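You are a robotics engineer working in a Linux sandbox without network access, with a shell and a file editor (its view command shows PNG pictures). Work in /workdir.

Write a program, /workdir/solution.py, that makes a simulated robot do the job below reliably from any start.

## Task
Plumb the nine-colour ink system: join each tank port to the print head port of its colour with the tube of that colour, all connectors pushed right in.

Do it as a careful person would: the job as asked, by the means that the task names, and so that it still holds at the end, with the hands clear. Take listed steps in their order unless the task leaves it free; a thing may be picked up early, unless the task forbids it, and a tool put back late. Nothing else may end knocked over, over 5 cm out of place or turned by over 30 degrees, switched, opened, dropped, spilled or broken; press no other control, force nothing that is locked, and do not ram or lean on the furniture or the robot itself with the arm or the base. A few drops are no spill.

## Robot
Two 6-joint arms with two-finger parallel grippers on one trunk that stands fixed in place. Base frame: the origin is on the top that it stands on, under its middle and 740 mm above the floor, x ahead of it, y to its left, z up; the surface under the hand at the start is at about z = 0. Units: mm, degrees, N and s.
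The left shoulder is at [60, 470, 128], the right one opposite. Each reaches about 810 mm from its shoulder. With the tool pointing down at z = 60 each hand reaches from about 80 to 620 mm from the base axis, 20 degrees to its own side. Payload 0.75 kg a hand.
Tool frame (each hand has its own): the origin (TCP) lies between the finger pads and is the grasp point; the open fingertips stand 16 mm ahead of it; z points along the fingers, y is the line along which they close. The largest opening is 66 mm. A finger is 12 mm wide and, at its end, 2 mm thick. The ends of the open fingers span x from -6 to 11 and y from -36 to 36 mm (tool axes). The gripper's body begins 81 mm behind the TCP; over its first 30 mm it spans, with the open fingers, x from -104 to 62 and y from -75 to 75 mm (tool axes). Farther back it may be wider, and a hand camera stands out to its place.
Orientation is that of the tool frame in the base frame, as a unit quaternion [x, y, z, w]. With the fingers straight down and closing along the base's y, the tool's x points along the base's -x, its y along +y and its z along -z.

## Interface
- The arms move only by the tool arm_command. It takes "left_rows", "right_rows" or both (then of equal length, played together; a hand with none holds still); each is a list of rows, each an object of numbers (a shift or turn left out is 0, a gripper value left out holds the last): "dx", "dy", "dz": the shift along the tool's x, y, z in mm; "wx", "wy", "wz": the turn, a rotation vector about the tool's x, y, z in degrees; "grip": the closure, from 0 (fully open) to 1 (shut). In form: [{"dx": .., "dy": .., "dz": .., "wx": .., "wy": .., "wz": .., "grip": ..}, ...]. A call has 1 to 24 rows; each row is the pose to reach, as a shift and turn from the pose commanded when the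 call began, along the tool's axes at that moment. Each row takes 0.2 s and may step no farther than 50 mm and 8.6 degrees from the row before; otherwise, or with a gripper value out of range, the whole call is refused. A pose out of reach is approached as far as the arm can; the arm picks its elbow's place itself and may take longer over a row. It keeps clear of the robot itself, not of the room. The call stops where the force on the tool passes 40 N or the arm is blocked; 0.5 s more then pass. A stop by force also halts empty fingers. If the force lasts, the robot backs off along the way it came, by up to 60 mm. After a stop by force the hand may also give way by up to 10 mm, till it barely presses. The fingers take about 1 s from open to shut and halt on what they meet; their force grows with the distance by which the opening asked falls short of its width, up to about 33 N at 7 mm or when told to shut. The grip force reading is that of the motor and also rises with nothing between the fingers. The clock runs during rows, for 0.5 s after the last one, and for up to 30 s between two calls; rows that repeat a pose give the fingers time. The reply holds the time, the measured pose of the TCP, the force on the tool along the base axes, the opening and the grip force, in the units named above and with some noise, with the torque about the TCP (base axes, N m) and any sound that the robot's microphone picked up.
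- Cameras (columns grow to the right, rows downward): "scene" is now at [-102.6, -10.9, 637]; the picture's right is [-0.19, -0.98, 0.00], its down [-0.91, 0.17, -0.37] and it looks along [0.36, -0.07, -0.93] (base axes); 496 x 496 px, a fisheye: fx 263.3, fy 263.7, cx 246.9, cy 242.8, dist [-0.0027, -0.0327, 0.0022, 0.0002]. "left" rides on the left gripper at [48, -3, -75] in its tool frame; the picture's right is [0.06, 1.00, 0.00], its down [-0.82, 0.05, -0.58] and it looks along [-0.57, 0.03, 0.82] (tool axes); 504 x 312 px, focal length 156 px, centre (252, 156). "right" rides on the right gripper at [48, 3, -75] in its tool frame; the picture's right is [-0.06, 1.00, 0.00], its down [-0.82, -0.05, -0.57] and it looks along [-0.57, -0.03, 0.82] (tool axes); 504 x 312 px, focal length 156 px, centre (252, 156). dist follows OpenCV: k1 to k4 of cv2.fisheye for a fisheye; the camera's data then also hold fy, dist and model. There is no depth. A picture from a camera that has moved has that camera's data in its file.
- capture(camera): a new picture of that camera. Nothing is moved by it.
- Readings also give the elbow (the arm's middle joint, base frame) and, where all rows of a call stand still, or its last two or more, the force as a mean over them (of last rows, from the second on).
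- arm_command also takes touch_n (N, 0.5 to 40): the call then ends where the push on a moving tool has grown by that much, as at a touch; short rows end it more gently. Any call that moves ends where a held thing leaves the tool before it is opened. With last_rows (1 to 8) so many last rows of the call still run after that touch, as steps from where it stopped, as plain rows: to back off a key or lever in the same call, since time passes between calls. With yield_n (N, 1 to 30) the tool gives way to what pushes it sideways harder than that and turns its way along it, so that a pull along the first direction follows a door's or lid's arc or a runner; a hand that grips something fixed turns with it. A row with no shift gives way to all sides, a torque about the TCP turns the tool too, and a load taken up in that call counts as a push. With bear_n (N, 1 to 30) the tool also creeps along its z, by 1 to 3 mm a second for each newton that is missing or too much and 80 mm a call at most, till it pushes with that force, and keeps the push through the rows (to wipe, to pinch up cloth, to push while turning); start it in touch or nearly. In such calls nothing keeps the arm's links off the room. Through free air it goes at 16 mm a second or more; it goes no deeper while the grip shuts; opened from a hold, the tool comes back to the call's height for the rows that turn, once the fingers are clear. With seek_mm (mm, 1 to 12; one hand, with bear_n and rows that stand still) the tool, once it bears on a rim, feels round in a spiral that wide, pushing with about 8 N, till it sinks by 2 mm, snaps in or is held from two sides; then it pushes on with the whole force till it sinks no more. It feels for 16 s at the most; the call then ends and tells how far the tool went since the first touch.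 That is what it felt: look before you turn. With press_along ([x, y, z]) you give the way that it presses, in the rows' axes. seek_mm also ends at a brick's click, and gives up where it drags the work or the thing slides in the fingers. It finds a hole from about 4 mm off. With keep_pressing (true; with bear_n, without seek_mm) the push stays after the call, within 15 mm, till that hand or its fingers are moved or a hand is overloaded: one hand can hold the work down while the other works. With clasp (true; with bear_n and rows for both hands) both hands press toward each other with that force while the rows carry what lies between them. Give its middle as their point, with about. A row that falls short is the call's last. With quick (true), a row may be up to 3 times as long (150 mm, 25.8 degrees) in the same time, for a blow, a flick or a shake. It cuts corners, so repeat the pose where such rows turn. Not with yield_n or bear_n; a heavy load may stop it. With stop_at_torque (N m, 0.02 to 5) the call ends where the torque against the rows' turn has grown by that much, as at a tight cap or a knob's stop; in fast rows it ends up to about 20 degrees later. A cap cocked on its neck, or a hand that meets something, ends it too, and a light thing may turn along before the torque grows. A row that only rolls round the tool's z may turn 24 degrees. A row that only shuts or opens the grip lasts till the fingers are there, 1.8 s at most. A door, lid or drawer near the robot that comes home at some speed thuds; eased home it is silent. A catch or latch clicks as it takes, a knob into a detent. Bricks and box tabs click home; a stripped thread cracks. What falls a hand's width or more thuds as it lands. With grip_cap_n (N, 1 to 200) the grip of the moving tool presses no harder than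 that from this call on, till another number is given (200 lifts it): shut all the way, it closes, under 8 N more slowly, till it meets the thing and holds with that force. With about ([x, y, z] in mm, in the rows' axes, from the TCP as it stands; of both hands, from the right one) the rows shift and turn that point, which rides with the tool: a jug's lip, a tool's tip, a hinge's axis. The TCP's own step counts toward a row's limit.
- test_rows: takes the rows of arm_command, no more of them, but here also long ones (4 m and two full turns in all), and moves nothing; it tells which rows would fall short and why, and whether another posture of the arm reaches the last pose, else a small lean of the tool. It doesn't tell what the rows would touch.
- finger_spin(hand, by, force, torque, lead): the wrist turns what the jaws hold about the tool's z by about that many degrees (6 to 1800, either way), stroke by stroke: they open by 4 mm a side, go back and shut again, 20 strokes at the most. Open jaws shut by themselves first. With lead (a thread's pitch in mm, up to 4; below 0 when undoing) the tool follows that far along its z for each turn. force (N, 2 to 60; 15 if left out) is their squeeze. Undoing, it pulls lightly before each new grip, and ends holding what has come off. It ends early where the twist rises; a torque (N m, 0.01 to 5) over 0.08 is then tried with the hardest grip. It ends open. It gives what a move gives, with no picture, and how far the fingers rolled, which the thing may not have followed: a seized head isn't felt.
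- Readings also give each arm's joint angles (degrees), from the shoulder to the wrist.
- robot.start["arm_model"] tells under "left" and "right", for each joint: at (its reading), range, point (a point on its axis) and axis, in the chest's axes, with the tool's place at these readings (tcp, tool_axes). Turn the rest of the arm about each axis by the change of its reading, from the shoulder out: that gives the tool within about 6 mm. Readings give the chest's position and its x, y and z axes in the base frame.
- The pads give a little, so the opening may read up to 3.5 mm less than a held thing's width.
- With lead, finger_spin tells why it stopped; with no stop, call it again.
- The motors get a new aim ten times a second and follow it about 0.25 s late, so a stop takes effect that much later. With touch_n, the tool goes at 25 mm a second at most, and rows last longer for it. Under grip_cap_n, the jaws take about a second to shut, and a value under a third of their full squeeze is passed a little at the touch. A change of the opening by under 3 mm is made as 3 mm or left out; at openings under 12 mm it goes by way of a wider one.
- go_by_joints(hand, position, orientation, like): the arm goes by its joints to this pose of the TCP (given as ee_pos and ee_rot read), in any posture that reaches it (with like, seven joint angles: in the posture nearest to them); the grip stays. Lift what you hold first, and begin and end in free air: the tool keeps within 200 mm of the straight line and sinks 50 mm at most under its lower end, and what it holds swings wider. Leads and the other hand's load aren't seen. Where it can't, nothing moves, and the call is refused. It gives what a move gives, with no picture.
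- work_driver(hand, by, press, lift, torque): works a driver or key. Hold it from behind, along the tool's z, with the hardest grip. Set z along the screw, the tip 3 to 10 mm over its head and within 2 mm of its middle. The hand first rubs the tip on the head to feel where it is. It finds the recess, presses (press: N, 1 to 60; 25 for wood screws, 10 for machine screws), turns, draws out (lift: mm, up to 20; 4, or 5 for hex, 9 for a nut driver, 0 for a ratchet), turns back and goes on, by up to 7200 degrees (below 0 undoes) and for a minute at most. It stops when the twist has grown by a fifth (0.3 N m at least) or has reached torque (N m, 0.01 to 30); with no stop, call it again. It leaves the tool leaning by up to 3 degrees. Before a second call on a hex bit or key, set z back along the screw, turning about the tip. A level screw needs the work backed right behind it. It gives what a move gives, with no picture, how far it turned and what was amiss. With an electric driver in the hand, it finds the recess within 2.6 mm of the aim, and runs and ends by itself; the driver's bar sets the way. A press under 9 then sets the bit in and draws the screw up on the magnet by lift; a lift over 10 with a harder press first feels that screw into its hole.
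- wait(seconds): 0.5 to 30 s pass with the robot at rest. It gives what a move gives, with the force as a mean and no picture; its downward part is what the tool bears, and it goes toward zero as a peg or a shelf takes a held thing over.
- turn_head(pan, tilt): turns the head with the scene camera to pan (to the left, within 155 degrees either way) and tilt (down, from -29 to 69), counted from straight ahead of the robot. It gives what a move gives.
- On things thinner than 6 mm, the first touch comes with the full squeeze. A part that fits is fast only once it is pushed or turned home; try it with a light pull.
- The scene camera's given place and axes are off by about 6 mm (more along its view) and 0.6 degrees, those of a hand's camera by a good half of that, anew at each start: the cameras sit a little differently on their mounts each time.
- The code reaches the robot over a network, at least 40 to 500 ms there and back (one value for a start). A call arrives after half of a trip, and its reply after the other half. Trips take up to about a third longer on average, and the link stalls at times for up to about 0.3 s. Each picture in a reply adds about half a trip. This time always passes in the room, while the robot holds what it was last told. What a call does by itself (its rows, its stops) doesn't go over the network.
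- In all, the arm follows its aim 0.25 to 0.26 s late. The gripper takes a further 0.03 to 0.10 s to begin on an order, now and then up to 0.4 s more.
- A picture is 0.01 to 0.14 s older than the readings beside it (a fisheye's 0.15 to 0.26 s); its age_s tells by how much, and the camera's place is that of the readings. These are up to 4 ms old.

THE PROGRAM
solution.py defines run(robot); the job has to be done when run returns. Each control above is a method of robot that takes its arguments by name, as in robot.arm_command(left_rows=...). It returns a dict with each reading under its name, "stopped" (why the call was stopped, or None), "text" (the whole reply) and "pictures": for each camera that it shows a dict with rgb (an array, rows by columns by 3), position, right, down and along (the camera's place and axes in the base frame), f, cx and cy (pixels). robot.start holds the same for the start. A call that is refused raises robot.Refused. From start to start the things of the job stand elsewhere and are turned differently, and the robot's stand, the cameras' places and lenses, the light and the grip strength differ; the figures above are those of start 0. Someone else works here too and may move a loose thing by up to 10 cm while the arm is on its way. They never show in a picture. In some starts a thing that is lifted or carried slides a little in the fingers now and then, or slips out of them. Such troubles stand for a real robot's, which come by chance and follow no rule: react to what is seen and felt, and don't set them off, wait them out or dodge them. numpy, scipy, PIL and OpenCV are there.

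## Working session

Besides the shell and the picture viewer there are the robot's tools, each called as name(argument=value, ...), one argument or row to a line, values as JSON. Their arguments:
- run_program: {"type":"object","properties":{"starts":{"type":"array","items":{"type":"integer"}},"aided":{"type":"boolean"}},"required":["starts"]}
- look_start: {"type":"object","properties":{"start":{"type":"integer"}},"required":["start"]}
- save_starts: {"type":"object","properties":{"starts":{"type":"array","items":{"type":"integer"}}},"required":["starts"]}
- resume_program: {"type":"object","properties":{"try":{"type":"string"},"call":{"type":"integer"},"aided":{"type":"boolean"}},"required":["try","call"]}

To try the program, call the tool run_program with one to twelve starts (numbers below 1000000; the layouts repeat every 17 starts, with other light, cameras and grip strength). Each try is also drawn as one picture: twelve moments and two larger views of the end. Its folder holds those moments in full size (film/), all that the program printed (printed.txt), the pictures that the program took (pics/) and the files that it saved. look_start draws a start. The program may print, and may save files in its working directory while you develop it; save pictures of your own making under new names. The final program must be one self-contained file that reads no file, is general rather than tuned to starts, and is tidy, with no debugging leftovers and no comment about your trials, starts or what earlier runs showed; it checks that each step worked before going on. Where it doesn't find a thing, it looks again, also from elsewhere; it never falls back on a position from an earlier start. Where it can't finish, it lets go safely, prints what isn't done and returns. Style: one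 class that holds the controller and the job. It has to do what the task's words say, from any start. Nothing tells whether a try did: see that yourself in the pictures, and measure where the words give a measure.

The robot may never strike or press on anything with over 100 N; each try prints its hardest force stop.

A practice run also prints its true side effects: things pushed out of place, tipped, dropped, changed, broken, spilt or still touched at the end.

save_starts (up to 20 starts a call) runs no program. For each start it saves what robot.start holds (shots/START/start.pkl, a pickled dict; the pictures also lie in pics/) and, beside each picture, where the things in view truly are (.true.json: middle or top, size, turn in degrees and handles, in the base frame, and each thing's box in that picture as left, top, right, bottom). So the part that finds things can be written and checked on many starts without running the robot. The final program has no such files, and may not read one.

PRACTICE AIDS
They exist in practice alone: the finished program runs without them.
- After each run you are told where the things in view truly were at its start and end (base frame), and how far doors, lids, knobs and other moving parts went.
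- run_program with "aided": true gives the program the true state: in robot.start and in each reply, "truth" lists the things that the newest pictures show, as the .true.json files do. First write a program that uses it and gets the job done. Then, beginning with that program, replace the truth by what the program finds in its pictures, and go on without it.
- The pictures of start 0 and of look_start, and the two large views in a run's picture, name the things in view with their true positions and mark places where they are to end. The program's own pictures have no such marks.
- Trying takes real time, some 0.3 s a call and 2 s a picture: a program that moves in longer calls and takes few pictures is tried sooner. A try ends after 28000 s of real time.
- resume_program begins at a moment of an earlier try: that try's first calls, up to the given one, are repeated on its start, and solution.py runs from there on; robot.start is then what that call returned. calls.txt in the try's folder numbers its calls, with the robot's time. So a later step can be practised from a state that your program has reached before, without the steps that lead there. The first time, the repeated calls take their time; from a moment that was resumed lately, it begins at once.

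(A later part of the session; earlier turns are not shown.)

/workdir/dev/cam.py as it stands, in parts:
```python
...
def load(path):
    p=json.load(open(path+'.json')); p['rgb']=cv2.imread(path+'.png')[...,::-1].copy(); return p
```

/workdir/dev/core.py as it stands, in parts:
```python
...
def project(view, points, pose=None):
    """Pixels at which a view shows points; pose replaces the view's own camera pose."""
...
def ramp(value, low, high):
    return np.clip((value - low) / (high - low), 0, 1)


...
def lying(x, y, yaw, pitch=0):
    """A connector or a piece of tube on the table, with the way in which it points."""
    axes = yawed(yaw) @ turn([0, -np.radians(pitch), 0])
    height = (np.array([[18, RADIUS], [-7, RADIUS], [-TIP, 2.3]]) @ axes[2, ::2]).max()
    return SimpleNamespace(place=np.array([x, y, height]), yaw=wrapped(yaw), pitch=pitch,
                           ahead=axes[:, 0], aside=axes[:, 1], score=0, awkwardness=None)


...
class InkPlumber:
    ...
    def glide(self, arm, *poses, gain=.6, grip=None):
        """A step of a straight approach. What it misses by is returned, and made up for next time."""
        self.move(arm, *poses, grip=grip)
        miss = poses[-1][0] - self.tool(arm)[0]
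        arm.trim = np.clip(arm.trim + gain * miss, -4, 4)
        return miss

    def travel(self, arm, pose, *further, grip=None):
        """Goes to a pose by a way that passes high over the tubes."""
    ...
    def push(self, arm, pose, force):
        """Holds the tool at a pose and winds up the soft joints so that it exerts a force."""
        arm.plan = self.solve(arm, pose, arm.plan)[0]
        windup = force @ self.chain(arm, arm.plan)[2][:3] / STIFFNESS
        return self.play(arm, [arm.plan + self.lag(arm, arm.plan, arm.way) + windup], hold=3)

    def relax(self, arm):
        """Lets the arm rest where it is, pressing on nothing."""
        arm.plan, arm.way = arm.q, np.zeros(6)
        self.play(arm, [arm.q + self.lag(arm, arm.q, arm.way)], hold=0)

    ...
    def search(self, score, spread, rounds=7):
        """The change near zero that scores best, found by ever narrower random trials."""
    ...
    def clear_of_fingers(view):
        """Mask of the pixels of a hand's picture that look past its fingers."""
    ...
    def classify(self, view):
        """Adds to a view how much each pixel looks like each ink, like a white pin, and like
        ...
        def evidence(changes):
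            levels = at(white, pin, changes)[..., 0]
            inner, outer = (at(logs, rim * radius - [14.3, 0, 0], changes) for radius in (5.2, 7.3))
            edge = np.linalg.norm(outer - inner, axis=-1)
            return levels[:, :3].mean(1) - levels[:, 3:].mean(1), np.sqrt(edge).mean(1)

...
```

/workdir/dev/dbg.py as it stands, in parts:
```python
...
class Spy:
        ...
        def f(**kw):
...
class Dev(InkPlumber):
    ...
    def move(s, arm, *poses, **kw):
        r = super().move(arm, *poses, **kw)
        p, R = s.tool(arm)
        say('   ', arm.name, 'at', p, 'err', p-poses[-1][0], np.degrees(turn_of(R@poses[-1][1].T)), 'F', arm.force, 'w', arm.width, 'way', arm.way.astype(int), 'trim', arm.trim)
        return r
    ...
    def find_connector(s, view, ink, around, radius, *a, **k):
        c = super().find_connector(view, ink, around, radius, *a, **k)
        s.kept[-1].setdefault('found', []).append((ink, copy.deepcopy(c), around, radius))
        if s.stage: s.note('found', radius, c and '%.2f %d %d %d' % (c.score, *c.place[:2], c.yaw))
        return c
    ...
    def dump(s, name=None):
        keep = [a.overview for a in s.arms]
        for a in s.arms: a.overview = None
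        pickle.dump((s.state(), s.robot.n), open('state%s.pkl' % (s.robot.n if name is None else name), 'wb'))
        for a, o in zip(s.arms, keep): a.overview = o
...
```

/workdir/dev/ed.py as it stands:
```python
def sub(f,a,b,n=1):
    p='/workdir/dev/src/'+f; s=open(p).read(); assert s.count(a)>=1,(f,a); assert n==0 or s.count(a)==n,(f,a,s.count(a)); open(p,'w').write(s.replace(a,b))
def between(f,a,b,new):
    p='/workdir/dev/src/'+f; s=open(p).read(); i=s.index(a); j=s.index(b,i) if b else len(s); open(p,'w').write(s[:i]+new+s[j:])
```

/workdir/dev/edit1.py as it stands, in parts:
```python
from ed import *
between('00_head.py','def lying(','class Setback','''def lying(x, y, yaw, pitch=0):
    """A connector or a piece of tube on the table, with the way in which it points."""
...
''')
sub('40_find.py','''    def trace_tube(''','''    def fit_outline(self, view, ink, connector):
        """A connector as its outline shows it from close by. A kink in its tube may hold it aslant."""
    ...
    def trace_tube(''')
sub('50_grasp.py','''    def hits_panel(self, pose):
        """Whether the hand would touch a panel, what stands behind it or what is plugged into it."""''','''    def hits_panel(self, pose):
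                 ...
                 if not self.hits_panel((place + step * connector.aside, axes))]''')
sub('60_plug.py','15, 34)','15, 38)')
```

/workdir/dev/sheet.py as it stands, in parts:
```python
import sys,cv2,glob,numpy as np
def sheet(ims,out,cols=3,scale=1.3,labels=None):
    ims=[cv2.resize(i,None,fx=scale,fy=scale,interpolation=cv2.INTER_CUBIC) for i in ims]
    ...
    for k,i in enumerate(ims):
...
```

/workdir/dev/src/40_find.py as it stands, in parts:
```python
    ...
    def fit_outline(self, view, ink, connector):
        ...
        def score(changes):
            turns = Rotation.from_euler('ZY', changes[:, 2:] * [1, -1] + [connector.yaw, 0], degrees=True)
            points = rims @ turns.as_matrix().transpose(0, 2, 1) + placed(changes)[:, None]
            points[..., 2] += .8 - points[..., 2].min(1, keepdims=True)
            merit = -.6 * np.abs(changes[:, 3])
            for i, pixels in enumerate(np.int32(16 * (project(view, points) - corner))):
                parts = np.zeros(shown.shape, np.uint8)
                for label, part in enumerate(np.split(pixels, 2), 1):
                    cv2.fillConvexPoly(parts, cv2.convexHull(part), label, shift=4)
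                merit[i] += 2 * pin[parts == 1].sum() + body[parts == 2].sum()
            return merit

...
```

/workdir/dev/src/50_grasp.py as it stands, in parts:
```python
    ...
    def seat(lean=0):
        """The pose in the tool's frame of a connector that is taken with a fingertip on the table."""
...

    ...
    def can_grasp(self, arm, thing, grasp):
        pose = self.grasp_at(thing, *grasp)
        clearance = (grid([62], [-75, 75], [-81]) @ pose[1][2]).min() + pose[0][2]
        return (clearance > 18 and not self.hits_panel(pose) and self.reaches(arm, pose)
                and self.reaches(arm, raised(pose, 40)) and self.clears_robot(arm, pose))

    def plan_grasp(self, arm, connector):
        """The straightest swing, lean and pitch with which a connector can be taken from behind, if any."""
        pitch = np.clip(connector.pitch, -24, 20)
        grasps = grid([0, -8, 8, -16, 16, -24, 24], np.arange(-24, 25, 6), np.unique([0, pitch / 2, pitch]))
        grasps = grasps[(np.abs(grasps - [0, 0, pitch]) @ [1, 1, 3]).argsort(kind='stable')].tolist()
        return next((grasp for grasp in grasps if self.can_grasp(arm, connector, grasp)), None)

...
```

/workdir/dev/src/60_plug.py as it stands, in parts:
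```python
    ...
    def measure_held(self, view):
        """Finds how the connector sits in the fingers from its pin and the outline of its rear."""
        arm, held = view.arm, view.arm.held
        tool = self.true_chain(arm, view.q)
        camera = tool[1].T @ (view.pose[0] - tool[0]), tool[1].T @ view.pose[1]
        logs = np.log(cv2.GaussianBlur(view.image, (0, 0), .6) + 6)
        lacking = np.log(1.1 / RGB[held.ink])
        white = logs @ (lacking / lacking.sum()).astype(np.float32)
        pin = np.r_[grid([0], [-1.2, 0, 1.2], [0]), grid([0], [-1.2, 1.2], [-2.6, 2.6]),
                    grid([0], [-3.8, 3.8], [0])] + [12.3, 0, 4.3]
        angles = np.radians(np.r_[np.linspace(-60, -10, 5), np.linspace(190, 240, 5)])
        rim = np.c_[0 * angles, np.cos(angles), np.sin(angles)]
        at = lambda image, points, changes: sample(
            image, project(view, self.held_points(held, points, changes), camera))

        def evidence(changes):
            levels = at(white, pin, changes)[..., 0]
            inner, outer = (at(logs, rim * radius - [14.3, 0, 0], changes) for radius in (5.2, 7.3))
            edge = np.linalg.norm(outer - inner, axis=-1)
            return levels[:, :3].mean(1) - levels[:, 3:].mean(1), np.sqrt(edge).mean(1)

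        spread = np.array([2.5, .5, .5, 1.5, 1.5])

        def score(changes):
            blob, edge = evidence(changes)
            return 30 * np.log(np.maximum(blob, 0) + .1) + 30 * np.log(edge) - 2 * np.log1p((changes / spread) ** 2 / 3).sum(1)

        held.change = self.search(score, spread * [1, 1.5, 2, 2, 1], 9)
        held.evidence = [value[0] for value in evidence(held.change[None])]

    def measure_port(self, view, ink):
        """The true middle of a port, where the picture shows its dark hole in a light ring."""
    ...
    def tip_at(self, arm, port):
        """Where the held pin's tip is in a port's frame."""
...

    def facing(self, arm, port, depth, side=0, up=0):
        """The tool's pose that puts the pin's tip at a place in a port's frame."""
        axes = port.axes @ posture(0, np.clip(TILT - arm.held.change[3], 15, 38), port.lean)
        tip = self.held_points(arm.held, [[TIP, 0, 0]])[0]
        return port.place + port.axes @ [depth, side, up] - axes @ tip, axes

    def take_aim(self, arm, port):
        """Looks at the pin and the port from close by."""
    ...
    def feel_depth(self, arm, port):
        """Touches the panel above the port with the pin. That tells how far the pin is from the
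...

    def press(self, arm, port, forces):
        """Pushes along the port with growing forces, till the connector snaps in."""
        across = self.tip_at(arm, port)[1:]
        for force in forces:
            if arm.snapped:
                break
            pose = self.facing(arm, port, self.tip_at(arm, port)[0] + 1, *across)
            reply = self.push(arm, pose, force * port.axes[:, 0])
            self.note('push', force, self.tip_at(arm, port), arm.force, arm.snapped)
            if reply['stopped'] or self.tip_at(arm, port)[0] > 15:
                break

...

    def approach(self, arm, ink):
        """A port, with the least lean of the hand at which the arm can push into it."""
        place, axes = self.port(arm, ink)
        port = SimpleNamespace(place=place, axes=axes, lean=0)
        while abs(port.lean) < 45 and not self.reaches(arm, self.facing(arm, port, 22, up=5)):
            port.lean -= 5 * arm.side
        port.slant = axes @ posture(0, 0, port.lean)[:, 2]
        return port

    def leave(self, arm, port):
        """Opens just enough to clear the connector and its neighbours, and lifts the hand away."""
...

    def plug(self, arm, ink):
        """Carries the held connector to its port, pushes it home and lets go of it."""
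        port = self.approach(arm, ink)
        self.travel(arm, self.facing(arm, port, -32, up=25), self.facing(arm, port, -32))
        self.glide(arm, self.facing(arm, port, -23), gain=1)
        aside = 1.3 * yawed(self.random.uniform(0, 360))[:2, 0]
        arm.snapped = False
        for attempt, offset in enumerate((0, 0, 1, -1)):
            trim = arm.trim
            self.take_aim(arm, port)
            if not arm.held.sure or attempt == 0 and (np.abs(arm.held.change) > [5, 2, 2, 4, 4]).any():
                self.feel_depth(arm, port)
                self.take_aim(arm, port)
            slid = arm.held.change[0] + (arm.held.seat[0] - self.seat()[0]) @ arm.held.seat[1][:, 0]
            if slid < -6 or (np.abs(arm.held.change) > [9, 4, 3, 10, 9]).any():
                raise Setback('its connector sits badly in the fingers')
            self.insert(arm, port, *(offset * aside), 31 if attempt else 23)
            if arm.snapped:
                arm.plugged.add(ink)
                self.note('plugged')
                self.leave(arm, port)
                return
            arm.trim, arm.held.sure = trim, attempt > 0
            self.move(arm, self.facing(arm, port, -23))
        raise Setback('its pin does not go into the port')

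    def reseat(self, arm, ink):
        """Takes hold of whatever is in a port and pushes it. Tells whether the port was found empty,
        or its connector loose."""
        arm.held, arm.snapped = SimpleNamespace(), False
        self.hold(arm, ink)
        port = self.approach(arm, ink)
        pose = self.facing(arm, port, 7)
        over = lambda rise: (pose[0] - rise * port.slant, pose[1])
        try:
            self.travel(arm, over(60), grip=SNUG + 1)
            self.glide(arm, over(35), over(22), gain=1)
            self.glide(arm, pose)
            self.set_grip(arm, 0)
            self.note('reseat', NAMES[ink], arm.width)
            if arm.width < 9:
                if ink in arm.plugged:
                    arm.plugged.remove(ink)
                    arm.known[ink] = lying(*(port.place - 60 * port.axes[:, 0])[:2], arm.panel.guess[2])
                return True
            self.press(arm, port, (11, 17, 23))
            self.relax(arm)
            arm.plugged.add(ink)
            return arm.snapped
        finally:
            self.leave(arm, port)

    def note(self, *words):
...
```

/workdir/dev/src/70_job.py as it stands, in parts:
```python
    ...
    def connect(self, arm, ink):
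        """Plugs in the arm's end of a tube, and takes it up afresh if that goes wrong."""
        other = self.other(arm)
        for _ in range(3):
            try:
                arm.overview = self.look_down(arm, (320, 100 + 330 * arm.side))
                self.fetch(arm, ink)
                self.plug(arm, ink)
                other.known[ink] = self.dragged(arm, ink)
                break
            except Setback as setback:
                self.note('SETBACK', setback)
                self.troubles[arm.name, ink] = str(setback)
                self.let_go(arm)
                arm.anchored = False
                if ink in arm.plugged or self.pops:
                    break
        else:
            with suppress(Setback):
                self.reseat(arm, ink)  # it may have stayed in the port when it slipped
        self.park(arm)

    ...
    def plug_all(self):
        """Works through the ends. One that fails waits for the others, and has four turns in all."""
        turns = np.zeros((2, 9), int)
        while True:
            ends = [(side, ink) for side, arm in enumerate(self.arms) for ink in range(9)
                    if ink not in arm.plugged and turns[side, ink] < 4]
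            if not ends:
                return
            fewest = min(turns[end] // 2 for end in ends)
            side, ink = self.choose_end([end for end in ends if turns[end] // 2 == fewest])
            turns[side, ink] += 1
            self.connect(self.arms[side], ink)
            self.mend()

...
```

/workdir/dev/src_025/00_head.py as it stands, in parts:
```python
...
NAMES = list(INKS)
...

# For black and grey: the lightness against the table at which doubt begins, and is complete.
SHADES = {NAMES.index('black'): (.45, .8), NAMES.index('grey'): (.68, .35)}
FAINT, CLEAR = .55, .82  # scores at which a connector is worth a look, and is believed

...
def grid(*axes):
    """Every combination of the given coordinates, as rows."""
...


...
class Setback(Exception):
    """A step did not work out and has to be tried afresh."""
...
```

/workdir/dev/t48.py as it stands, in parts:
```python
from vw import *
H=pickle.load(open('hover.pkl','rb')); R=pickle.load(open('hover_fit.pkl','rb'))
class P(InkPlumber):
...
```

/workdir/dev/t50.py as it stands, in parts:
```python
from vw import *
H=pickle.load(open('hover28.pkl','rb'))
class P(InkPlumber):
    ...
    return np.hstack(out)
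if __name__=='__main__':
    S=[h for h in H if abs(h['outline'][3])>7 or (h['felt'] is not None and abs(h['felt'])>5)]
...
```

```bash
cd /workdir/dev; cat > t53.py <<'E'
from vw import *
from multiprocessing import Pool
H=pickle.load(open('hover.pkl','rb'))+pickle.load(open('hover28.pkl','rb'))
class P(InkPlumber):
    def __init__(s): s.random=np.random.default_rng(0)
    def fit(self, view, ink, connector, REARW, SH):
        corner = np.int32(project(view, connector.place)) - 45
        cut = lambda image: cv2.getRectSubPix(image.astype(np.float32), (91, 91), (corner + 45.).tolist())
        foreign = view.inks[..., [other for other in range(2, 9) if other != ink]].max(-1)
        shown = cut(np.minimum(1 - foreign, self.clear_of_fingers(view)))
        pin, body = (cut(view.inks[..., layers].max(-1)) - .45 * shown for layers in ([1, -1], [ink]))
        if SH:
            light=cut(view.light); tone=light/(cv2.medianBlur(np.clip(light*120,1,255).astype(np.uint8),41)/120)
            body=np.maximum(body,(ramp(tone,*SH)-.45)*shown)
        angles = (np.arange(8) + .5) * np.pi / 4
        rims = np.array([[along, radius * np.cos(angle), radius * np.sin(angle)] for along, radius
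                         in ((17.5, 2.1), (6.5, 2.1), (6.5, 6.1), (-17, 6.1)) for angle in angles])
        placed = lambda changes: changes[..., :2] @ [connector.ahead, connector.aside] + connector.place
        def score(changes):
            turns = Rotation.from_euler('ZY', changes[:, 2:] * [1, -1] + [connector.yaw, 0], degrees=True)
            points = rims @ turns.as_matrix().transpose(0, 2, 1) + placed(changes)[:, None]
            points[..., 2] += .8 - points[..., 2].min(1, keepdims=True)
            merit = -.6 * np.abs(changes[:, 3])
            for i, pixels in enumerate(np.int32(16 * (project(view, points) - corner))):
                parts = np.zeros(shown.shape, np.uint8)
                for label, part in enumerate((pixels[:16],pixels[16:],pixels[24:]), 1):
                    cv2.fillConvexPoly(parts, cv2.convexHull(part), label, shift=4)
                r=body[parts==3]
                merit[i] += 2 * pin[parts == 1].sum() + body[parts == 2].sum() + np.maximum(r,REARW).sum()
            return merit
        return self.search(score, [5, 1.5, 4, 15], 6)
VAR=[(-1,None),(-.1,None),(0,None),(-1,(.85,.65)),(-1,(.75,.55))]
def one(i):
    v=SimpleNamespace(**H[i]); v.image=cv2.imdecode(v.image,1).astype(np.float32); p=P(); p.classify(v)
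    p.may_lie_at=lambda view,ink,spots: np.ones(spots.shape[:-1],bool)
    b=getattr(v,'before',None) or v.found[-1][1]; b=lying(*b.place[:2],b.yaw); b.score=1.2
    c=p.find_connector(v,v.ink,b.place,30,b)
    if c is None: return None
    return c,[p.fit(v,v.ink,c,*x) for x in VAR]
if __name__=='__main__':
    S=[i for i,h in enumerate(H) if h['ink']==1]
    with Pool(2) as p: R=dict(zip(S,p.map(one,S,4)))
    pickle.dump(R,open('grey_fit.pkl','wb'))
    N=[i for i in S if R[i] and H[i]['next'] and (np.abs(H[i]['next'].change)<[6,2,1,4,4]).all() and H[i]['next'].evidence[0]>.7]
    print(len(S),len(N))
    for k,x in enumerate(VAR): print(x,np.percentile([R[i][1][k][3] for i in N],[2,5,10,25,50,75,90,95,98]),np.percentile([R[i][1][k][0] for i in N],[5,50,95]))
    for i in S:
        if R[i] and max(abs(f[3]) for f in R[i][1])>7: print(H[i]['run'][-11:],H[i]['n'],'%.1f'%R[i][0].score,np.array([f[3] for f in R[i][1]]).round(),H[i]['next'] and H[i]['next'].change[[0,3]])
E
python3 t53.py
```

```text
105 70
(-1, None) [-13.9  -5.1  -4.6  -3.   -1.7  -0.6  -0.1   0.1   0.2] [-2.8 -0.5  0.4]
(-0.1, None) [-7.8 -1.  -0.3  0.3  1.6  3.1  4.   5.   5.6] [-3.9 -2.3 -0.8]
(0, None) [-7.8 -0.6  0.   1.6  2.9  4.1  4.9  5.3  5.9] [-4.1 -2.9 -1.2]
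(-1, (0.85, 0.65)) [-0.1  0.1  1.1  5.9 10.9 23.4 32.5 34.8 36.4] [-17.8  -6.9  -1.5]
(-1, (0.75, 0.55)) [-2.8 -1.3 -0.8  0.3  3.5  7.5 21.4 23.3 31. ] [-13.6  -3.1  -0.3]
022_start1 176 1.5 [-3.  3.  4.  8.  3.] [0.  0.4]
022_start2 153 1.5 [-3.  1.  3. 19.  3.] [0.8 0.2]
022_start4 150 1.5 [-1.  3.  4.  7.  1.] [1.5 0.9]
022_start4 175 1.5 [-2.  5.  5.  8.  3.] [-0.1 -0.4]
023_start11 150 1.5 [-0.  5.  5. 10.  4.] [0.6 1.2]
023_start15 100 1.5 [-0.  3.  5. 33.  3.] [-0.3  1.3]
023_start15 144 1.4 [16.  1.  3. 17. 16.] [ 0.6 -1.5]
023_start5 189 1.5 [-1.  2.  3. 10.  2.] [-1.7  0.5]
023_start6 205 1.5 [-0.  4.  4. 29. 23.] [-1.3  0.4]
023_start7 226 1.4 [-3.  2.  2. 38.  6.] [-1.3 -0. ]
023_start9 168 1.2 [-0. -0. -0. 23. -0.] [ 0.3 -0.1]
023_start9 665 1.4 [-2.  1.  4. 28.  7.] [-2.7  0. ]
023_start9 765 1.5 [-1.  3.  4. 30. 23.] [-1.4  0.1]
023_start9 989 1.5 [-1.  1.  4. 23.  7.] [-2.3 -0. ]
023_start9 1036 1.5 [-2.  4.  5. 17.  8.] [-1.8  0.4]
023_start9 1098 1.5 [16. 18. 20. 38. 37.] [3.3 0. ]
023_start9 1179 1.5 [-0.  3.  4. 23. 34.] [-2.9  1.1]
024_start0 231 1.5 [-2.  2.  2. 14.  2.] [-1.2  0.7]
024_start15 131 1.5 [-1.  2.  3. 20.  8.] [-0.3  0.4]
024_start15 320 1.4 [-1.  0.  0. 13.  1.] [5.4 0.8]
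024_start15 352 1.5 [ 1.  6.  6. 27. 25.] [2.1 1.2]
024_start9 291 1.5 [-3.  4.  5. 29. 35.] [-0.8  0.4]
025_start18 287 1.4 [-1.  1.  2. 20. 10.] [-1.2  0.7]
025_start18 342 1.5 [-3. -0.  1. 11.  5.] [-2.1  0.1]
025_start19 201 1.5 [-5.  2.  4. 13.  5.] [-1.7 -0. ]
025_start19 515 1.4 [ 0.  0.  1. 30.  8.] [2.3 0.2]
025_start20 247 1.5 [-1.  2.  4. 26.  6.] [-0.6 -1.1]
025_start21 174 1.5 [-2.  1.  2. 14.  0.] [-0.2  1.1]
025_start21 229 1.5 [-1. -0.  1. 21.  3.] [0.1 1.1]
025_start22 348 1.5 [-0.  2.  2.  7.  4.] [-1.4 -0.8]
025_start22 665 1.0 [-24. -14. -14. -14. -16.] [-4.8  8.4]
025_start22 1248 1.3 [-7. -4. -4. -1. -3.] [ 2.2 -4.3]
025_start22 1306 1.5 [-0.  5.  5. 24.  8.] [1.5 2.6]
025_start23 260 1.5 [-2.  1.  3.  9.  1.] [-1.4  0.1]
025_start23 318 1.6 [ 2.  8.  9. 32. 20.] [ 2.7 -0. ]
025_start25 192 1.5 [ 0.  6.  6. 25. 19.] [ 0.2 -1. ]
025_start27 187 1.5 [-2. -0.  0. 12.  2.] [-0.5  0.3]
025_start27 213 1.5 [-0.  2.  2. 31. 32.] [-0.   1.8]
025_start29 541 1.5 [ 0.  3.  5. 37. 21.] [-2.5  1.3]
025_start29 644 1.4 [ 0.  2.  3. 18.  6.] [-1.1  0.9]
025_start29 915 1.4 [-0.  6.  6. 12. 13.] [1.7 0.9]
025_start29 4401 1.4 [-1.  3.  3. 18. 21.] [-9.6  1.8]
025_start30 594 1.3 [-15.  -5.  -3.  32.   2.] [-1.6 -8.2]
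025_start30 1064 1.4 [-13.  -5.  -3.  13.  -3.] [-0.1 -8.4]
025_start31 203 1.5 [-1.  5.  5. 11.  7.] [-0.1 -0.3]
025_start31 408 1.3 [-16. -12.  -7. -12. -15.] [ 8.6 -1.6]
028_start19 406 1.5 [-10.   0.   1.  13.  20.] [-6.8  1.1]
028_start19 465 1.4 [0. 0. 0. 9. 4.] [-2.6 -0.1]
028_start22 287 1.3 [-2. -1. -1. 31. 23.] [-2.8 -0.9]
028_start22 360 0.8 [ -5. -11. -13.  20.  21.] [ 1.3 -2.9]
028_start22 411 0.8 [-30. -14. -14. -15. -17.] [ 0.3 -1.3]
028_start22 441 0.6 [-30. -16. -15. -16. -20.] [ 0.8 -1.1]
028_start22 465 0.7 [  0. -11. -13.  -0.  18.] [ 6.9 -2.4]
028_start22 595 0.6 [ -1. -12. -14.   0.   1.] [-0.2  0.6]
028_start22 1176 1.5 [-3.  3.  4. 14. 25.] [2.1 1.5]
028_start22 1214 0.7 [-31. -15. -15.  13.  -8.] [ -5.4 -10.2]
028_start22 1243 0.7 [-18. -12. -12.  -0.  -3.] [-4.3 -0.5]
028_start22 1332 1.5 [17. 19. 17. 26. 26.] [2.1 9.8]
028_start29 338 1.4 [-3.  1.  3. 20. 23.] [0.6 0.5]
028_start30 351 1.3 [-12.  -1.  -2.  17.   6.] [-6.5 -0.2]
028_start30 478 1.4 [10.  2.  2. 32. 30.] [-7.2 -6.2]
028_start30 529 0.7 [ 0. -2. -3. -5. -8.] [ 7.9 -1.6]
028_start30 595 1.4 [-0.  3.  3. 35. 17.] [1.3 3.6]
028_start31 195 1.4 [-3.  1.  2. 33. 10.] [0.8 0.8]
028_start41 220 1.5 [-2.  2.  3. 34.  1.] [-2. -1.]
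028_start42 184 1.6 [ 1.  7.  7. 27. 11.] [-0.2  0.2]
028_start42 212 1.5 [-1.  3.  6. 11.  2.] [-1.5  2.5]
028_start43 224 1.3 [-1.  3.  4. 24.  9.] [ 2.  -0.4]
028_start44 214 1.4 [-1. -1.  2. 21.  6.] [-0.1  0.4]
028_start45 206 1.5 [-3.  5.  5. 32. 17.] [-1.2 -1.1]
028_start45 356 1.4 [-11.  -1.  -1.   1.  -0.] [-0.  -3.4]
028_start45 393 1.5 [-2.  1.  2. 19.  7.] [-2.4  0.6]
028_start46 274 1.5 [-1.  1.  3. 36.  4.] [0.2 1.1]
028_start46 329 1.3 [-18.  -2.  -1.  23.  10.] [-8.3  1.5]
028_start46 410 1.5 [ 4.  8.  8. 22. 24.] [-8.3  0.5]
028_start46 437 1.4 [-9. -0.  1. 39. 10.] [-1.3 -7.6]
028_start46 467 1.4 [-0.  4.  4. 28. 41.] [-2.5  8.4]
```

```bash
cd /workdir/dev; python3 - <<'E'
s=open('t53.py').read()
a=s.index("        if SH:"); b=s.index("        angles =")
s=s[:a]+"        pin=2*pin if SH is None else pin*SH[0]+SH[1]*(cut(view.inks[...,-1])-SH[2]*shown)\n"+s[b:]
s=s.replace("2 * pin[parts","pin[parts").replace("VAR=[(-1,None),(-.1,None),(0,None),(-1,(.85,.65)),(-1,(.75,.55))]","VAR=[(-1,None),(-.2,None),(-.2,(1,1,0)),(-.2,(1,1,.3)),(-.2,(1,2,.3)),(-.3,(1,2,.3))]")
open('t53.py','w').write(s)
E
python3 t53.py
```

```text
105 70
(-1, None) [-13.9  -5.1  -4.6  -3.   -1.7  -0.6  -0.1   0.1   0.2] [-2.8 -0.5  0.4]
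(-0.2, None) [-8.2 -1.8 -1.2 -0.4  0.3  1.5  2.6  2.8  3.9] [-3.5 -1.4 -0.1]
(-0.2, (1, 1, 0)) [-7.8 -2.9 -1.5 -0.7 -0.1  0.6  1.4  1.8  2.3] [-2.7 -0.9  0.2]
(-0.2, (1, 1, 0.3)) [-10.6  -3.9  -2.6  -2.   -1.   -0.2   0.5   1.1   1.4] [-2.5 -0.6  0.2]
(-0.2, (1, 2, 0.3)) [-10.9  -4.3  -3.   -2.1  -1.2  -0.2   0.5   1.3   1.8] [-2.6 -0.6  0.1]
(-0.3, (1, 2, 0.3)) [-11.8  -5.1  -3.6  -2.8  -2.   -0.8  -0.    0.3   1.1] [-2.6 -0.5  0.2]
023_start15 144 1.4 [16.  1. -0. -3. -4. -5.] [ 0.6 -1.5]
023_start9 1098 1.5 [16. 16. 17. 17. 17. 17.] [3.3 0. ]
025_start22 665 1.0 [-24. -23.  41. -16.  29.  29.] [-4.8  8.4]
025_start22 1248 1.3 [ -7.  -4.  -5.  -8.  -8. -12.] [ 2.2 -4.3]
025_start23 318 1.6 [ 2.  8. 13.  8. 18. 26.] [ 2.7 -0. ]
025_start30 594 1.3 [-15.  -7.  -7.  -8.  -8. -11.] [-1.6 -8.2]
025_start30 1064 1.4 [-13. -10.  -7. -13.  -1. -13.] [-0.1 -8.4]
025_start31 408 1.3 [-16. -13. -13. -16. -16. -16.] [ 8.6 -1.6]
028_start19 406 1.5 [-10.  -0.  -1.  -2.  -1.  -3.] [-6.8  1.1]
028_start22 360 0.8 [ -5. -11. -14. -19. -23. -26.] [ 1.3 -2.9]
028_start22 411 0.8 [-30. -14. -20. -23. -28. -29.] [ 0.3 -1.3]
028_start22 441 0.6 [-30. -17. -23. -28. -29. -30.] [ 0.8 -1.1]
028_start22 465 0.7 [  0.  -0. -15. -28. -29. -30.] [ 6.9 -2.4]
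028_start22 595 0.6 [ -1.  -7. -15. -17. -19. -33.] [-0.2  0.6]
028_start22 1214 0.7 [-31. -15. -19. -22. -26. -30.] [ -5.4 -10.2]
028_start22 1243 0.7 [-18. -12. -10. -14. -14. -15.] [-4.3 -0.5]
028_start22 1332 1.5 [17. 19. 16. 15. 15. 15.] [2.1 9.8]
028_start30 351 1.3 [-12.  -1.  -1.  -1.  -3.  -6.] [-6.5 -0.2]
028_start30 409 1.4 [-4. -0. -2. -3. -6. -8.] [ 0.3 -3.4]
028_start30 478 1.4 [10.  6. 28. 15. 35. 34.] [-7.2 -6.2]
028_start30 529 0.7 [  0.  -0.  -4. -21. -22. -21.] [ 7.9 -1.6]
028_start45 356 1.4 [-11.  -1.  -2.  -2.  -2.  -2.] [-0.  -3.4]
028_start46 329 1.3 [-18.  -2.  -2.  -2.  -2.  -3.] [-8.3  1.5]
028_start46 410 1.5 [4. 8. 7. 5. 6. 6.] [-8.3  0.5]
028_start46 437 1.4 [-9. -2. -1. -0. -0. -1.] [-1.3 -7.6]
```

```bash
cd /workdir/dev; sed -e "s/^VAR=.*/VAR=[(-1,None),(-.2,(1,1,.3))]/" -e "s/h\['ink'\]==1/h['ink']!=1/" -e "s/grey_fit/col_fit/" t53.py > t54.py; time python3 t54.py
```

```text
671 590
(-1, None) [-5.6 -4.1 -3.2 -1.9 -0.6  1.   2.7  3.7  4.9] [-2.3 -0.8  0.1]
(-0.2, (1, 1, 0.3)) [-5.  -3.1 -2.5 -1.4  0.1  1.9  3.7  4.7  6.2] [-2.6 -1.1 -0. ]
022_start0 49 1.5 [10.  9.] [0.5 9.9]
022_start1 279 1.4 [7. 7.] [0.2 0.3]
023_start0 49 1.5 [ 9. 10.] [-1.4  1.8]
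023_start11 532 1.1 [ 6. 10.] [ 1.  -1.2]
023_start13 301 1.4 [-9. -7.] [ 0.9 -8.1]
023_start15 306 1.0 [-23. -16.] [7.6 0.1]
023_start15 733 1.0 [-20. -15.] [5.9 2. ]
023_start15 848 0.8 [-20. -10.] [-0.1  0.7]
023_start15 909 1.0 [-19. -15.] [ 6.  -0.1]
023_start15 945 1.0 [-19. -16.] [0.7 0.8]
023_start15 1004 1.0 [-19. -17.] [-0.9  0.8]
023_start15 1128 0.9 [-20. -15.] [ 5.2 -0.3]
025_start23 439 0.9 [-8. -7.] [3.4 0.4]
025_start25 331 1.4 [-15. -13.] [-1.2 -9.8]
025_start25 510 1.3 [-9. -8.] [ 1.6 -3.6]
025_start29 147 1.5 [23. 23.] [ 1.2 -0.5]
025_start29 193 1.5 [26. 26.] [6.3 0.7]
025_start29 235 1.5 [27. 27.] [-1.8  0.8]
025_start29 269 1.4 [28. 26.] [-0.6  1.2]
025_start29 303 1.4 [29. 30.] [-1.   0.3]
025_start29 400 1.5 [20. 18.] [ 4.  -0.5]
025_start29 445 1.2 [22. 11.] [-0.8  0.9]
025_start29 1769 1.6 [35. 19.] [-0.2 -0.9]
025_start29 1814 1.6 [16. 16.] [-1.9 -8.7]
025_start29 2655 1.3 [-12. -11.] [ 0.3 -5.5]
025_start29 3157 0.6 [9. 8.] [ -2.1 -11.7]
025_start29 3198 1.5 [16. 15.] [ 0.1 12. ]
025_start29 3464 1.3 [33. 31.] [-2.  -5.6]
025_start29 3703 1.3 [14. 15.] [8.9 0.7]
025_start29 3791 1.2 [10.  7.] [-0.1  9.4]
025_start29 3949 1.5 [33. 36.] [-2.3  1.1]
025_start29 3983 1.5 [39. 42.] [ 8.8 -1.1]
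025_start29 4017 1.5 [31. 35.] [1.9 7.2]
025_start29 4065 1.3 [-15. -15.] [-0.7 -1.3]
025_start29 4141 1.5 [41. 13.] [0.3 0.7]
025_start30 861 1.4 [-10.  -7.] [-0.5  0.3]
025_start33 110 1.4 [-12. -10.] [ 0.3 -5.8]
025_start33 167 1.4 [-10. -10.] [ 0.1 -4.6]
025_start33 329 1.4 [-10.  -9.] [-1.2 -4.1]
025_start33 755 1.5 [3. 9.] [-0.5 -1.3]
026_start29 236 1.5 [25. 25.] None
026_start29 253 1.5 [29. 29.] None
026_start29 270 1.5 [27. 26.] None
028_start22 798 1.5 [23. 22.] [-3.  -0.6]
028_start30 257 1.3 [-18. -17.] [-1.9  0.6]
028_start33 110 1.4 [-12. -10.] [-0.7  1.3]
028_start42 322 1.4 [-8. -5.] [-0.1  0.1]
028_start44 464 1.4 [-7. -5.] [-5.6  1.2]
real	2m34.232s
user	4m57.141s
sys	0m5.286s
```

```bash
cd /workdir/runs/028_start22; awk '/^#1337 /,/^#1358 /' notes.txt | cut -c1-200 | grep -v '^#.*arm_command'; cd ../028_start33; awk '/^#92 /,/^#104 /' notes.txt | cut -c1-260; cd /workdir/dev; python3 - <<'E'
from vw import *
I=pickle.load(open('ins.pkl','rb'))
d=[max([np.linalg.norm(np.array(p[2:4])-i['tap'][1:]) for p in i['push'][:-1]] or [0]) for i in I if i['snap']]
print(np.sort(d)[-15:])
E
```

```text
> 1337 closed table 0.3 -1.5 11.9 33.0
    right at [285.4 -93.1  99.2] err [1.1 1.6 1.4] [ 0.2 -0.  -0.3] F [ 0.  -1.1 -4. ] w 11.9 way [ 0 -1 -1 -1  1 -1] trim [1.1 0.7 0.4]
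    right at [437.4  27.3  52.2] err [ 0.4 -2.7  0.9] [-0.2  0.1  0.1] F [1.  2.  2.2] w 11.9 way [-1  1  1 -1 -1  1] trim [0. 0. 0.]
    right at [445.2  26.2  50.3] err [-0.8 -3.7 -1. ] [-0.1  0.1  0.1] F [ -7.9 -10.8  -0.5] w 11.9 way [-1  1 -1  1  1 -1] trim [0. 0. 0.]
    right at [455.8  31.5  51.3] err [ 0.8  1.7 -0.1] [0.1 0.2 0.2] F [-5.9 -8.3  0.2] w 11.9 way [-1  1 -1  1  1 -1] trim [0.8 3.7 1. ]
#1342 capture {'camera': 'right'} t None real 1.0 
    sight 30 [ 1.1 -0.8 -1.1 -0.  -0.3 -0.2] [ -0.2   0.4  -0.4  -2.7   2.5   2.1   0.1  -0.2   0.    0.1   0.2   0.2  -0.   -0.8   0.8  -0.5  -1.  -21.5  -0.6  -0.8]
> 1342 held [ 2.1 -0.5  0.8  9.8 -1. ] [137  97]
> 1342 hole [0.1 0.4] 0.46
    right at [456.   33.1  62.1] err [-0.4  1.9  0.5] [-0.2  0.1  0.1] F [ -9.5 -13.2  -1.1] w 11.9 way [-1  1 -1  1  1 -1] trim [0.3 2.7 1.1]
    right at [459.3  32.7  61.6] err [-0.2  1.6  0.1] [-0.1  0.3  0.1] F [-6.5 -8.9 -1. ] w 11.9 way [-1  1 -1  1  1 -1] trim [0.5 1.5 0.7]
> 1344 feel -9.0 [-9.2  1.6 11. ] [-6.5 -8.9 -1. ]
    right at [460.7  32.6  61.7] err [-0.2  1.5  0.2] [-0.1  0.1  0.1] F [ -9.6 -13.3  -2.4] w 11.9 way [-1  1 -1  1  1 -1] trim [0.5 1.5 0.7]
> 1345 feel -7.5 [-7.7  1.5 11.1] [ -9.6 -13.3  -2.4]
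    right at [461.4  32.4  61.9] err [-1.   1.3  0.4] [-0.1  0.2  0.1] F [-10.4 -13.6  -1.7] w 11.9 way [-1  1 -1  1  1 -1] trim [0.5 1.5 0.7]
> 1346 feel -6.0 [-7.   1.3 11.3] [-10.4 -13.6  -1.7]
    right at [463.1  32.8  60.8] err [-0.8  1.7 -0.7] [-0.1  0.2  0. ] F [-6.2 -9.  -0.6] w 11.6 way [-1  1 -1  1  1 -1] trim [0.5 1.5 0.7]
> 1347 feel -4.5 [-5.4  1.7 10.2] [-6.2 -9.  -0.6]
    right at [465.1  32.6  61.2] err [-0.3  1.6 -0.4] [-0.1  0.2  0. ] F [ -9.2 -10.3  -1.3] w 11.6 way [-1  1 -1  1  1 -1] trim [0.5 1.5 0.7]
> 1348 feel -3.0 [-3.4  1.6 10.6] [ -9.2 -10.3  -1.3]
    right at [467.   33.1  61.6] err [0.  2.1 0. ] [-0.1  0.2 -0.2] F [-10.  -12.1  -2.3] w 11.6 way [-1  1 -1  1  1 -1] trim [0.5 1.5 0.7]
> 1349 feel -1.5 [-1.5  2.  11. ] [-10.  -12.1  -2.3]
    right at [468.6  33.6  61.1] err [ 0.2  2.6 -0.4] [-0.1  0.2 -0.1] F [ -9.2 -10.7  -2.1] w 11.6 way [-1  1 -1  1  1 -1] trim [0.5 1.5 0.7]
> 1350 feel 0.0 [ 0.1  2.5 10.5] [ -9.2 -10.7  -2.1]
    right at [469.7  33.1  61.8] err [-0.2  2.1  0.3] [-0.1  0.2 -0.1] F [ -8.9 -10.5  -0.8] w 11.6 way [-1  1 -1  1  1 -1] trim [0.5 1.5 0.7]
> 1351 feel 1.5 [ 1.2  2.  11.2] [ -8.9 -10.5  -0.8]
    right at [470.5  33.1  61.5] err [-0.9  2.1  0. ] [-0.1  0.2 -0.1] F [-7.7 -9.2 -0.2] w 11.6 way [-1  1 -1  1  1 -1] trim [0.5 1.5 0.7]
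> 1352 feel 3.0 [ 2.   2.  10.9] [-7.7 -9.2 -0.2]
    right at [471.6  32.3  68.9] err [-1.4  1.4  7.4] [ 0.2  0.1 -0.2] F [-12.8 -16.6  -1.2] w 11.6 way [-1  1 -1  1  1 -1] trim [0.5 1.5 0.7]
> 1353 feel 4.5 [ 3.1  1.3 18.3] [-12.8 -16.6  -1.2]
    right at [473.4  32.7  69.1] err [-1.   1.7  7.6] [ 0.3  0.  -0.3] F [-4.9 -6.5  1.7] w 11.6 way [-1  1 -1  1  1 -1] trim [0.5 1.5 0.7]
> 1354 feel 6.0 [ 5.   1.7 18.6] [-4.9 -6.5  1.7]
    right at [474.2  32.2  68.9] err [-1.7  1.3  7.4] [ 0.3 -0.1  0.4] F [-12.1 -15.5  -0.3] w 11.6 way [-1  1 -1  1  1 -1] trim [0.5 1.5 0.7]
> 1355 feel 7.5 [ 5.8  1.5 18.4] [-12.1 -15.5  -0.3]
> 1355 SETBACK a pose is out of reach
    right at [278.9 -53.5  18.9] err [ 1.3 -0.1 -2.5] [ 0.1 -0.1 -0. ] F [ -4.9 -12.5   4.4] w 11.6 way [ 1  1 -1  1 -1  1] trim [0. 0. 0.]
#92 capture {'camera': 'left'} t None real 0.9 
> 92 found 30 1.52 459 506 90
> 92 outline [-0.2 -0.3  0.1 -2.2]
> 92 grasp [0.0, -24.0, 0.0]
> 92 steps [0. 0. 1. 8.]
#93 arm_command {'left_rows': 5} t 119.3 real 1.8 
    left at [446.4 500.8  46.6] err [2.5 1.2 2.1] [-0.3 -0.5  0.4] F [-2.8  0.1  2.5] w 17.1 way [-1  1 -1 -1 -1  1] trim [0. 0. 0.]
#94 arm_command {'left_rows': 3} t 120.7 real 1.9 
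    left at [447.2 498.   29.1] err [-2.5 -1.6 -2.4] [0.2 0.2 0.2] F [0.5 0.6 3. ] w 17.1 way [ 1  1  1 -1 -1  1] trim [-2.5 -1.2 -2.1]
#95 arm_command {'left_rows': 3} t 122.1 real 2.1 
    left at [453.1 497.9  21.5] err [-1.7 -1.7  1.5] [-0.1 -0.1 -0.2] F [-13.9  -2.   10.3] w 17.9 way [-1  1 -1 -1 -1  1] trim [-0.9 -0.3 -0.7]
> 95 down 0 0.5
#96 arm_command {'left_rows': 4} t 123.7 real 2.1 
#97 arm_command {'left_rows': 1} t 125.3 real 1.6 
> 97 closed table 0.5 1.2 12.6 32.8
#98 arm_command {'left_rows': 5} t 127.1 real 3.3 
    left at [438.8 498.2  99.7] err [-0.7 -1.3  0.2] [-0.1 -0.1 -0.2] F [-0.7  0.8 -4.8] w 12.6 way [ 1 -1 -1  1  1 -1] trim [-0.9 -0.3 -0.7]
#99 arm_command {'left_rows': 18} t 130.8 real 14.2 stopped in row 15 (left hand): the arm was blocked; the commanded pose is now the measured one
> 99 TEXT stopped in row 15 (left hand): the arm was blocked; the commanded pose is now the measured one
    left at [439.7 340.4  89.3] err [ 0.5 43.6 34.1] [-3.4 -3.2 20.1] F [ 5.9 -2.5  0. ] w 12.6 way [0 0 0 0 0 0] trim [0. 0. 0.]
> 99 SETBACK the hand met something on its way
#100 go_by_joints {'hand': 'left', 'position': [440.5571764690086, 336.9462958917658, 97.82310673557078], 'like': [26.5905282816805, 2.725675436850431, 0.0, 118.36108590939031, -22.94303502852058, 41.19321976102719, 62.91892766693663], 'orientation': [-0.18152
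#101 arm_command {'left_rows': 13} t 135.2 real 8.9 
    left at [399.8 434.3  23.3] err [2.2 0.8 1.5] [ 0.  -0.2  0.2] F [-0.6 -0.1  9.7] w 12.6 way [ 1  1  1 -1 -1  1] trim [0. 0. 0.]
#102 arm_command {'left_rows': 1} t 137.2 real 5.1 
#103 arm_command {'left_rows': 5} t 139.0 real 3.6 
    left at [400.4 433.8  96.8] err [ 0.7 -0.1  1.8] [-0.  -0.2  0.1] F [ 0.4 -0.9 -2.5] w 18.5 way [-1 -1 -1  1  1 -1] trim [0. 0. 0.]
#104 go_by_joints {'hand': 'left', 'position': [402.6520598258888, 430.99386315724274, 103.69219697166739], 'like': [18.966903166495236, 1.7491073465257019, 0.0, 117.09705828126489, -24.728763007181158, 62.627364549521715, 101.39181265592117], 'orientation': [
[1.4 1.5 1.5 1.5 1.6 1.6 1.6 1.7 1.9 2.  2.  2.2 2.3 2.4 2.7]
```

```bash
cd /workdir/dev; cat > edit2.py <<'E'
from ed import *
sub('00_head.py','''# For black and grey: the lightness against the table at which doubt begins, and is complete.
SHADES = {NAMES.index('black'): (.45, .8), NAMES.index('grey'): (.8, .45)}''','''# For black and grey: the lightness against the table at which doubt begins, and is complete.
BLACK, GREY = NAMES.index('black'), NAMES.index('grey')
SHADES = {BLACK: (.45, .8), GREY: (.8, .45)}''')
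sub('40_find.py','''        pin, body = (cut(view.inks[..., layers].max(-1)) - .45 * shown for layers in ([1, -1], [ink]))
''','''        pale, body = (cut(view.inks[..., layers].max(-1)) - .45 * shown for layers in ([GREY, -1], [ink]))
        gains = 2 * pale, body, body  # of the pixels that the pin, the side and the rear face cover
        if ink == GREY:  # nearly as pale as its pin, and its rear face takes on the table's tint
            gains = pale + cut(view.inks[..., -1]) - .3 * shown, body, np.maximum(body, -.2)
''')
sub('40_find.py','''                for label, part in enumerate(np.split(pixels, 2), 1):
                    cv2.fillConvexPoly(parts, cv2.convexHull(part), label, shift=4)
                merit[i] += 2 * pin[parts == 1].sum() + body[parts == 2].sum()
''','''                for label, part in enumerate((pixels[:16], pixels[16:], pixels[24:]), 1):
                    cv2.fillConvexPoly(parts, cv2.convexHull(part), label, shift=4)
                merit[i] += sum(gain[parts == label].sum() for label, gain in enumerate(gains, 1))
''')
sub('50_grasp.py','grid([62], [-75, 75], [-81])','grid([-104, 62], [-75, 75], [-81])')
sub('50_grasp.py','np.clip(connector.pitch, -24, 20)','np.clip(connector.pitch * 1.1, -34, 20)')
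sub('60_plug.py','''        held.evidence = [value[0] for value in evidence(held.change[None])]
''','''        held.evidence = [value[0] for value in evidence(held.change[None])]
        held.pin_shows = evidence(held.change[None])[0][0] > .5
''')
between('60_plug.py','    def press(','    def approach','''    def press(self, arm, port, forces, line):
        """Pushes along the port with growing forces till the connector snaps in. Stops early if the
        hand veers off its line, as it does when the connector turns in the fingers."""
        across = self.tip_at(arm, port)[1:]
        for force in forces:
            tip = self.tip_at(arm, port)
            if arm.snapped or not arm.anchored or tip[0] > 15 or np.linalg.norm(tip[1:] - line) > 2.3:
                break
            self.push(arm, self.facing(arm, port, tip[0] + 1, *across), force * port.axes[:, 0])
            self.note('push', force, self.tip_at(arm, port), arm.force, arm.snapped)

    def insert(self, arm, port, most):
        """Sets the pin into the hole and, if it enters, pushes with up to most newtons."""
        self.glide(arm, self.facing(arm, port, -7.5))
        for depth in (-4, -2.5):
            miss = self.glide(arm, self.facing(arm, port, depth)) @ port.axes
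            self.note('before', self.tip_at(arm, port))
            if np.linalg.norm(miss[1:]) < .6 or miss[0] > 1.6:
                break
        if np.linalg.norm(miss[1:]) > 2:
            return
        self.move(arm, self.facing(arm, port, 2))
        self.note('tap', self.tip_at(arm, port), arm.force)
        depths, line = np.split(self.tip_at(arm, port), [1])
        for force in (6, 11):
            self.press(arm, port, [force], line)
            depths = np.append(depths, self.tip_at(arm, port)[0])
        if depths[2] > min(depths[1] + .9, depths[0] + 2.5):
            self.press(arm, port, range(15, most + 1, 4), line)
        self.relax(arm)

''')
between('60_plug.py','    def plug(','    def reseat','''    def sits_well(self, held, fussy):
        """Whether a connector is held so that a push will not turn it in the fingers."""
        slid = held.change[0] + (held.seat[0] - self.seat()[0]) @ held.seat[1][:, 0]
        if fussy:
            return slid > -6 and held.pin_shows and (np.abs(held.change) < [7, 2, 2, 5, 5]).all()
        return slid > -6 and (np.abs(held.change) < [9, 4, 3, 10, 9]).all()

    def plug(self, arm, ink, fussy):
        """Carries the held connector to its port, pushes it home and lets go of it."""
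        port = self.approach(arm, ink)
        self.travel(arm, self.facing(arm, port, -32, up=25), self.facing(arm, port, -32))
        self.glide(arm, self.facing(arm, port, -23), gain=1)
        arm.snapped = False
        for most in (23, 31):
            trim = arm.trim
            self.take_aim(arm, port)
            if not arm.held.sure or (np.abs(arm.held.change) > [5, 2, 2, 4, 4]).any():
                self.feel_depth(arm, port)
                self.take_aim(arm, port)
            if not self.sits_well(arm.held, fussy):
                raise Setback('its connector sits badly in the fingers')
            self.insert(arm, port, most)
            if arm.snapped:
                arm.plugged.add(ink)
                self.note('plugged')
                self.leave(arm, port)
                return
            arm.trim, arm.held.sure = trim, False
            self.move(arm, self.facing(arm, port, -23))
            if not arm.anchored:
                break
        raise Setback('its pin does not go into the port')

''')
sub('60_plug.py','self.press(arm, port, (11, 17, 23))','self.press(arm, port, (11, 17, 23), self.tip_at(arm, port)[1:])')
sub('60_plug.py','''facing(self, arm, port, depth, side=0, up=0)''','''facing(self, arm, port, depth, side=0, up=0)''')
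sub('70_job.py','''        for _ in range(3):
            try:
                arm.overview''','''        for fussy in (True, True, False):
            try:
                arm.overview''')
sub('70_job.py','self.plug(arm, ink)','self.plug(arm, ink, fussy)')
sub('70_job.py','has four turns in all','has six turns in all')
sub('70_job.py','turns[side, ink] < 4','turns[side, ink] < 6')
E
python3 edit2.py; python3 build.py full.py; python3 t48.py | head -4; grep -n "anchored" src/*.py | cut -c1-170
```

```text
0 [-3.4  0.2 -0.1  9.7] [ 0.1 -3.4  2.9] 9.7 0.16
11 [-1.7 -0.3  0.7  7.1] [-0.1  1.7  2.2] 7.1 0.21
59 [-3.3  0.2 -0.3  9.4] [ 0.  -3.3  2.9] 9.4 0.21
94 [-0.8  0.4 -0.3 -8.7] [-0.6  0.6  1. ] -8.7 0.19
src/10_kin.py:17:            way=np.zeros(6), trim=np.zeros(3), anchored=False)
src/20_move.py:35:            arm.plan, arm.anchored = arm.q, False
src/20_move.py:40:        arm.anchored &= 'out of reach' not in reply['text']
src/20_move.py:44:                each.plan, each.way, each.anchored = each.q, np.zeros(6), False
src/20_move.py:87:        if not arm.anchored:
src/20_move.py:111:            arm.aim, arm.plan, arm.way, arm.anchored = pose, arm.q, np.zeros(6), not reply['stopped']
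src/60_plug.py:110:            if arm.snapped or not arm.anchored or tip[0] > 15 or np.linalg.norm(tip[1:] - line) > 2.3:
src/60_plug.py:181:            if not arm.anchored:
src/70_job.py:118:                arm.anchored = False
```

```bash
cd /workdir/dev; cat > edit3.py <<'E'
from ed import *
between('60_plug.py','    def press(','    def approach','''    def press(self, arm, port, most):
        """Pushes along the port with up to most newtons till the connector snaps in. Gives up if the
        pin does not sink, or if the hand veers off as it does when the connector turns in the fingers."""
        tips = [self.tip_at(arm, port)]
        for force in (6, *range(11, most + 1, 4)):
            pose = self.facing(arm, port, *(tips[-1] + [1, 0, 0]))
            stopped = self.push(arm, pose, force * port.axes[:, 0])['stopped']
            tips.append(self.tip_at(arm, port))
            self.note('push', force, tips[-1], arm.force, arm.snapped)
            stuck = force == 11 and tips[2][0] < min(tips[1][0] + .9, tips[0][0] + 2.5)
            veered = np.linalg.norm((tips[-1] - tips[0])[1:]) > 2.3 or tips[-1][0] > 15
            if arm.snapped or stopped or stuck or veered:
                break
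        self.relax(arm)

    def insert(self, arm, port, most):
        """Lines the pin up with the hole, sets it in and pushes."""
        self.glide(arm, self.facing(arm, port, -7.5))
        for depth in (-4, -2.5):
            miss = self.glide(arm, self.facing(arm, port, depth)) @ port.axes
            self.note('before', self.tip_at(arm, port))
            if np.linalg.norm(miss[1:]) < .6 or miss[0] > 1.6:
                break
        if np.linalg.norm(miss[1:]) < 2:
            self.move(arm, self.facing(arm, port, 2))
            self.note('tap', self.tip_at(arm, port), arm.force)
            self.press(arm, port, most)

''')
sub('60_plug.py','''            self.press(arm, port, (11, 17, 23), self.tip_at(arm, port)[1:])
            self.relax(arm)
''','''            self.press(arm, port, 23)
''')
E
python3 edit3.py; sed -n '/def reseat/,$p' src/60_plug.py; grep -h "reseat" ../runs/02[0-8]*/notes.txt | awk '{print $NF}' | sort | uniq -c; grep -l "heard: pop" ../runs/*/notes.txt
```

```text
    def reseat(self, arm, ink):
        """Takes hold of whatever is in a port and pushes it. Tells whether the port was found empty,
        or its connector loose."""
        arm.held, arm.snapped = SimpleNamespace(), False
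        self.hold(arm, ink)
        port = self.approach(arm, ink)
        pose = self.facing(arm, port, 7)
        over = lambda rise: (pose[0] - rise * port.slant, pose[1])
        try:
            self.travel(arm, over(60), grip=SNUG + 1)
            self.glide(arm, over(35), over(22), gain=1)
            self.glide(arm, pose)
            self.set_grip(arm, 0)
            self.note('reseat', NAMES[ink], arm.width)
            if arm.width < 9:
                if ink in arm.plugged:
                    arm.plugged.remove(ink)
                    arm.known[ink] = lying(*(port.place - 60 * port.axes[:, 0])[:2], arm.panel.guess[2])
                return True
            self.press(arm, port, 23)
            arm.plugged.add(ink)
            return arm.snapped
        finally:
            self.leave(arm, port)

    def note(self, *words):
        pass
     44 0.0
      9 11.8
     10 11.9
      1 12.0
      7 12.2
      4 12.5
      1 12.6
../runs/020_start1/notes.txt
../runs/023_start13/notes.txt
../runs/023_start9/notes.txt
../runs/025_start19/notes.txt
../runs/025_start29/notes.txt
```

```bash
cd /workdir/runs/028_start41; ls; ls film pics | head -40; cat printed.txt | cut -c1-400; tail -3 calls.txt | cut -c1-300
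```

```text
calls.txt
film
film.png
notes.txt
pics
printed.txt
rec.pkl
solution.py
state.pkl
state105.pkl
state134.pkl
state162.pkl
state188.pkl
state214.pkl
state240.pkl
state268.pkl
state295.pkl
state323.pkl
state350.pkl
state379.pkl
state459.pkl
state489.pkl
state520.pkl
state636.pkl
state667.pkl
state697.pkl
state78.pkl
views.pkl
film:
00_0s.png
01_37s.png
02_78s.png
03_116s.png
04_166s.png
05_232s.png
06_322s.png
07_443s.png
08_610s.png
09_715s.png
10_836s.png
11_930s.png

pics:
000_left.json
000_left.png
000_right.json
000_right.png
000_scene.json
000_scene.png
003_scene.json
003_scene.png
007_left.json
007_left.png
009_left.json
009_left.png
011_left.json
011_left.png
014_left.json
014_left.png
016_left.json
016_left.png
019_left.json
019_left.png
021_left.json
021_left.png
024_left.json
024_left.png
026_left.json
All nine tubes are plugged in at both ends.
725 926.4 s arm_command
726 927.6 s arm_command
727 930.0 s arm_command
```

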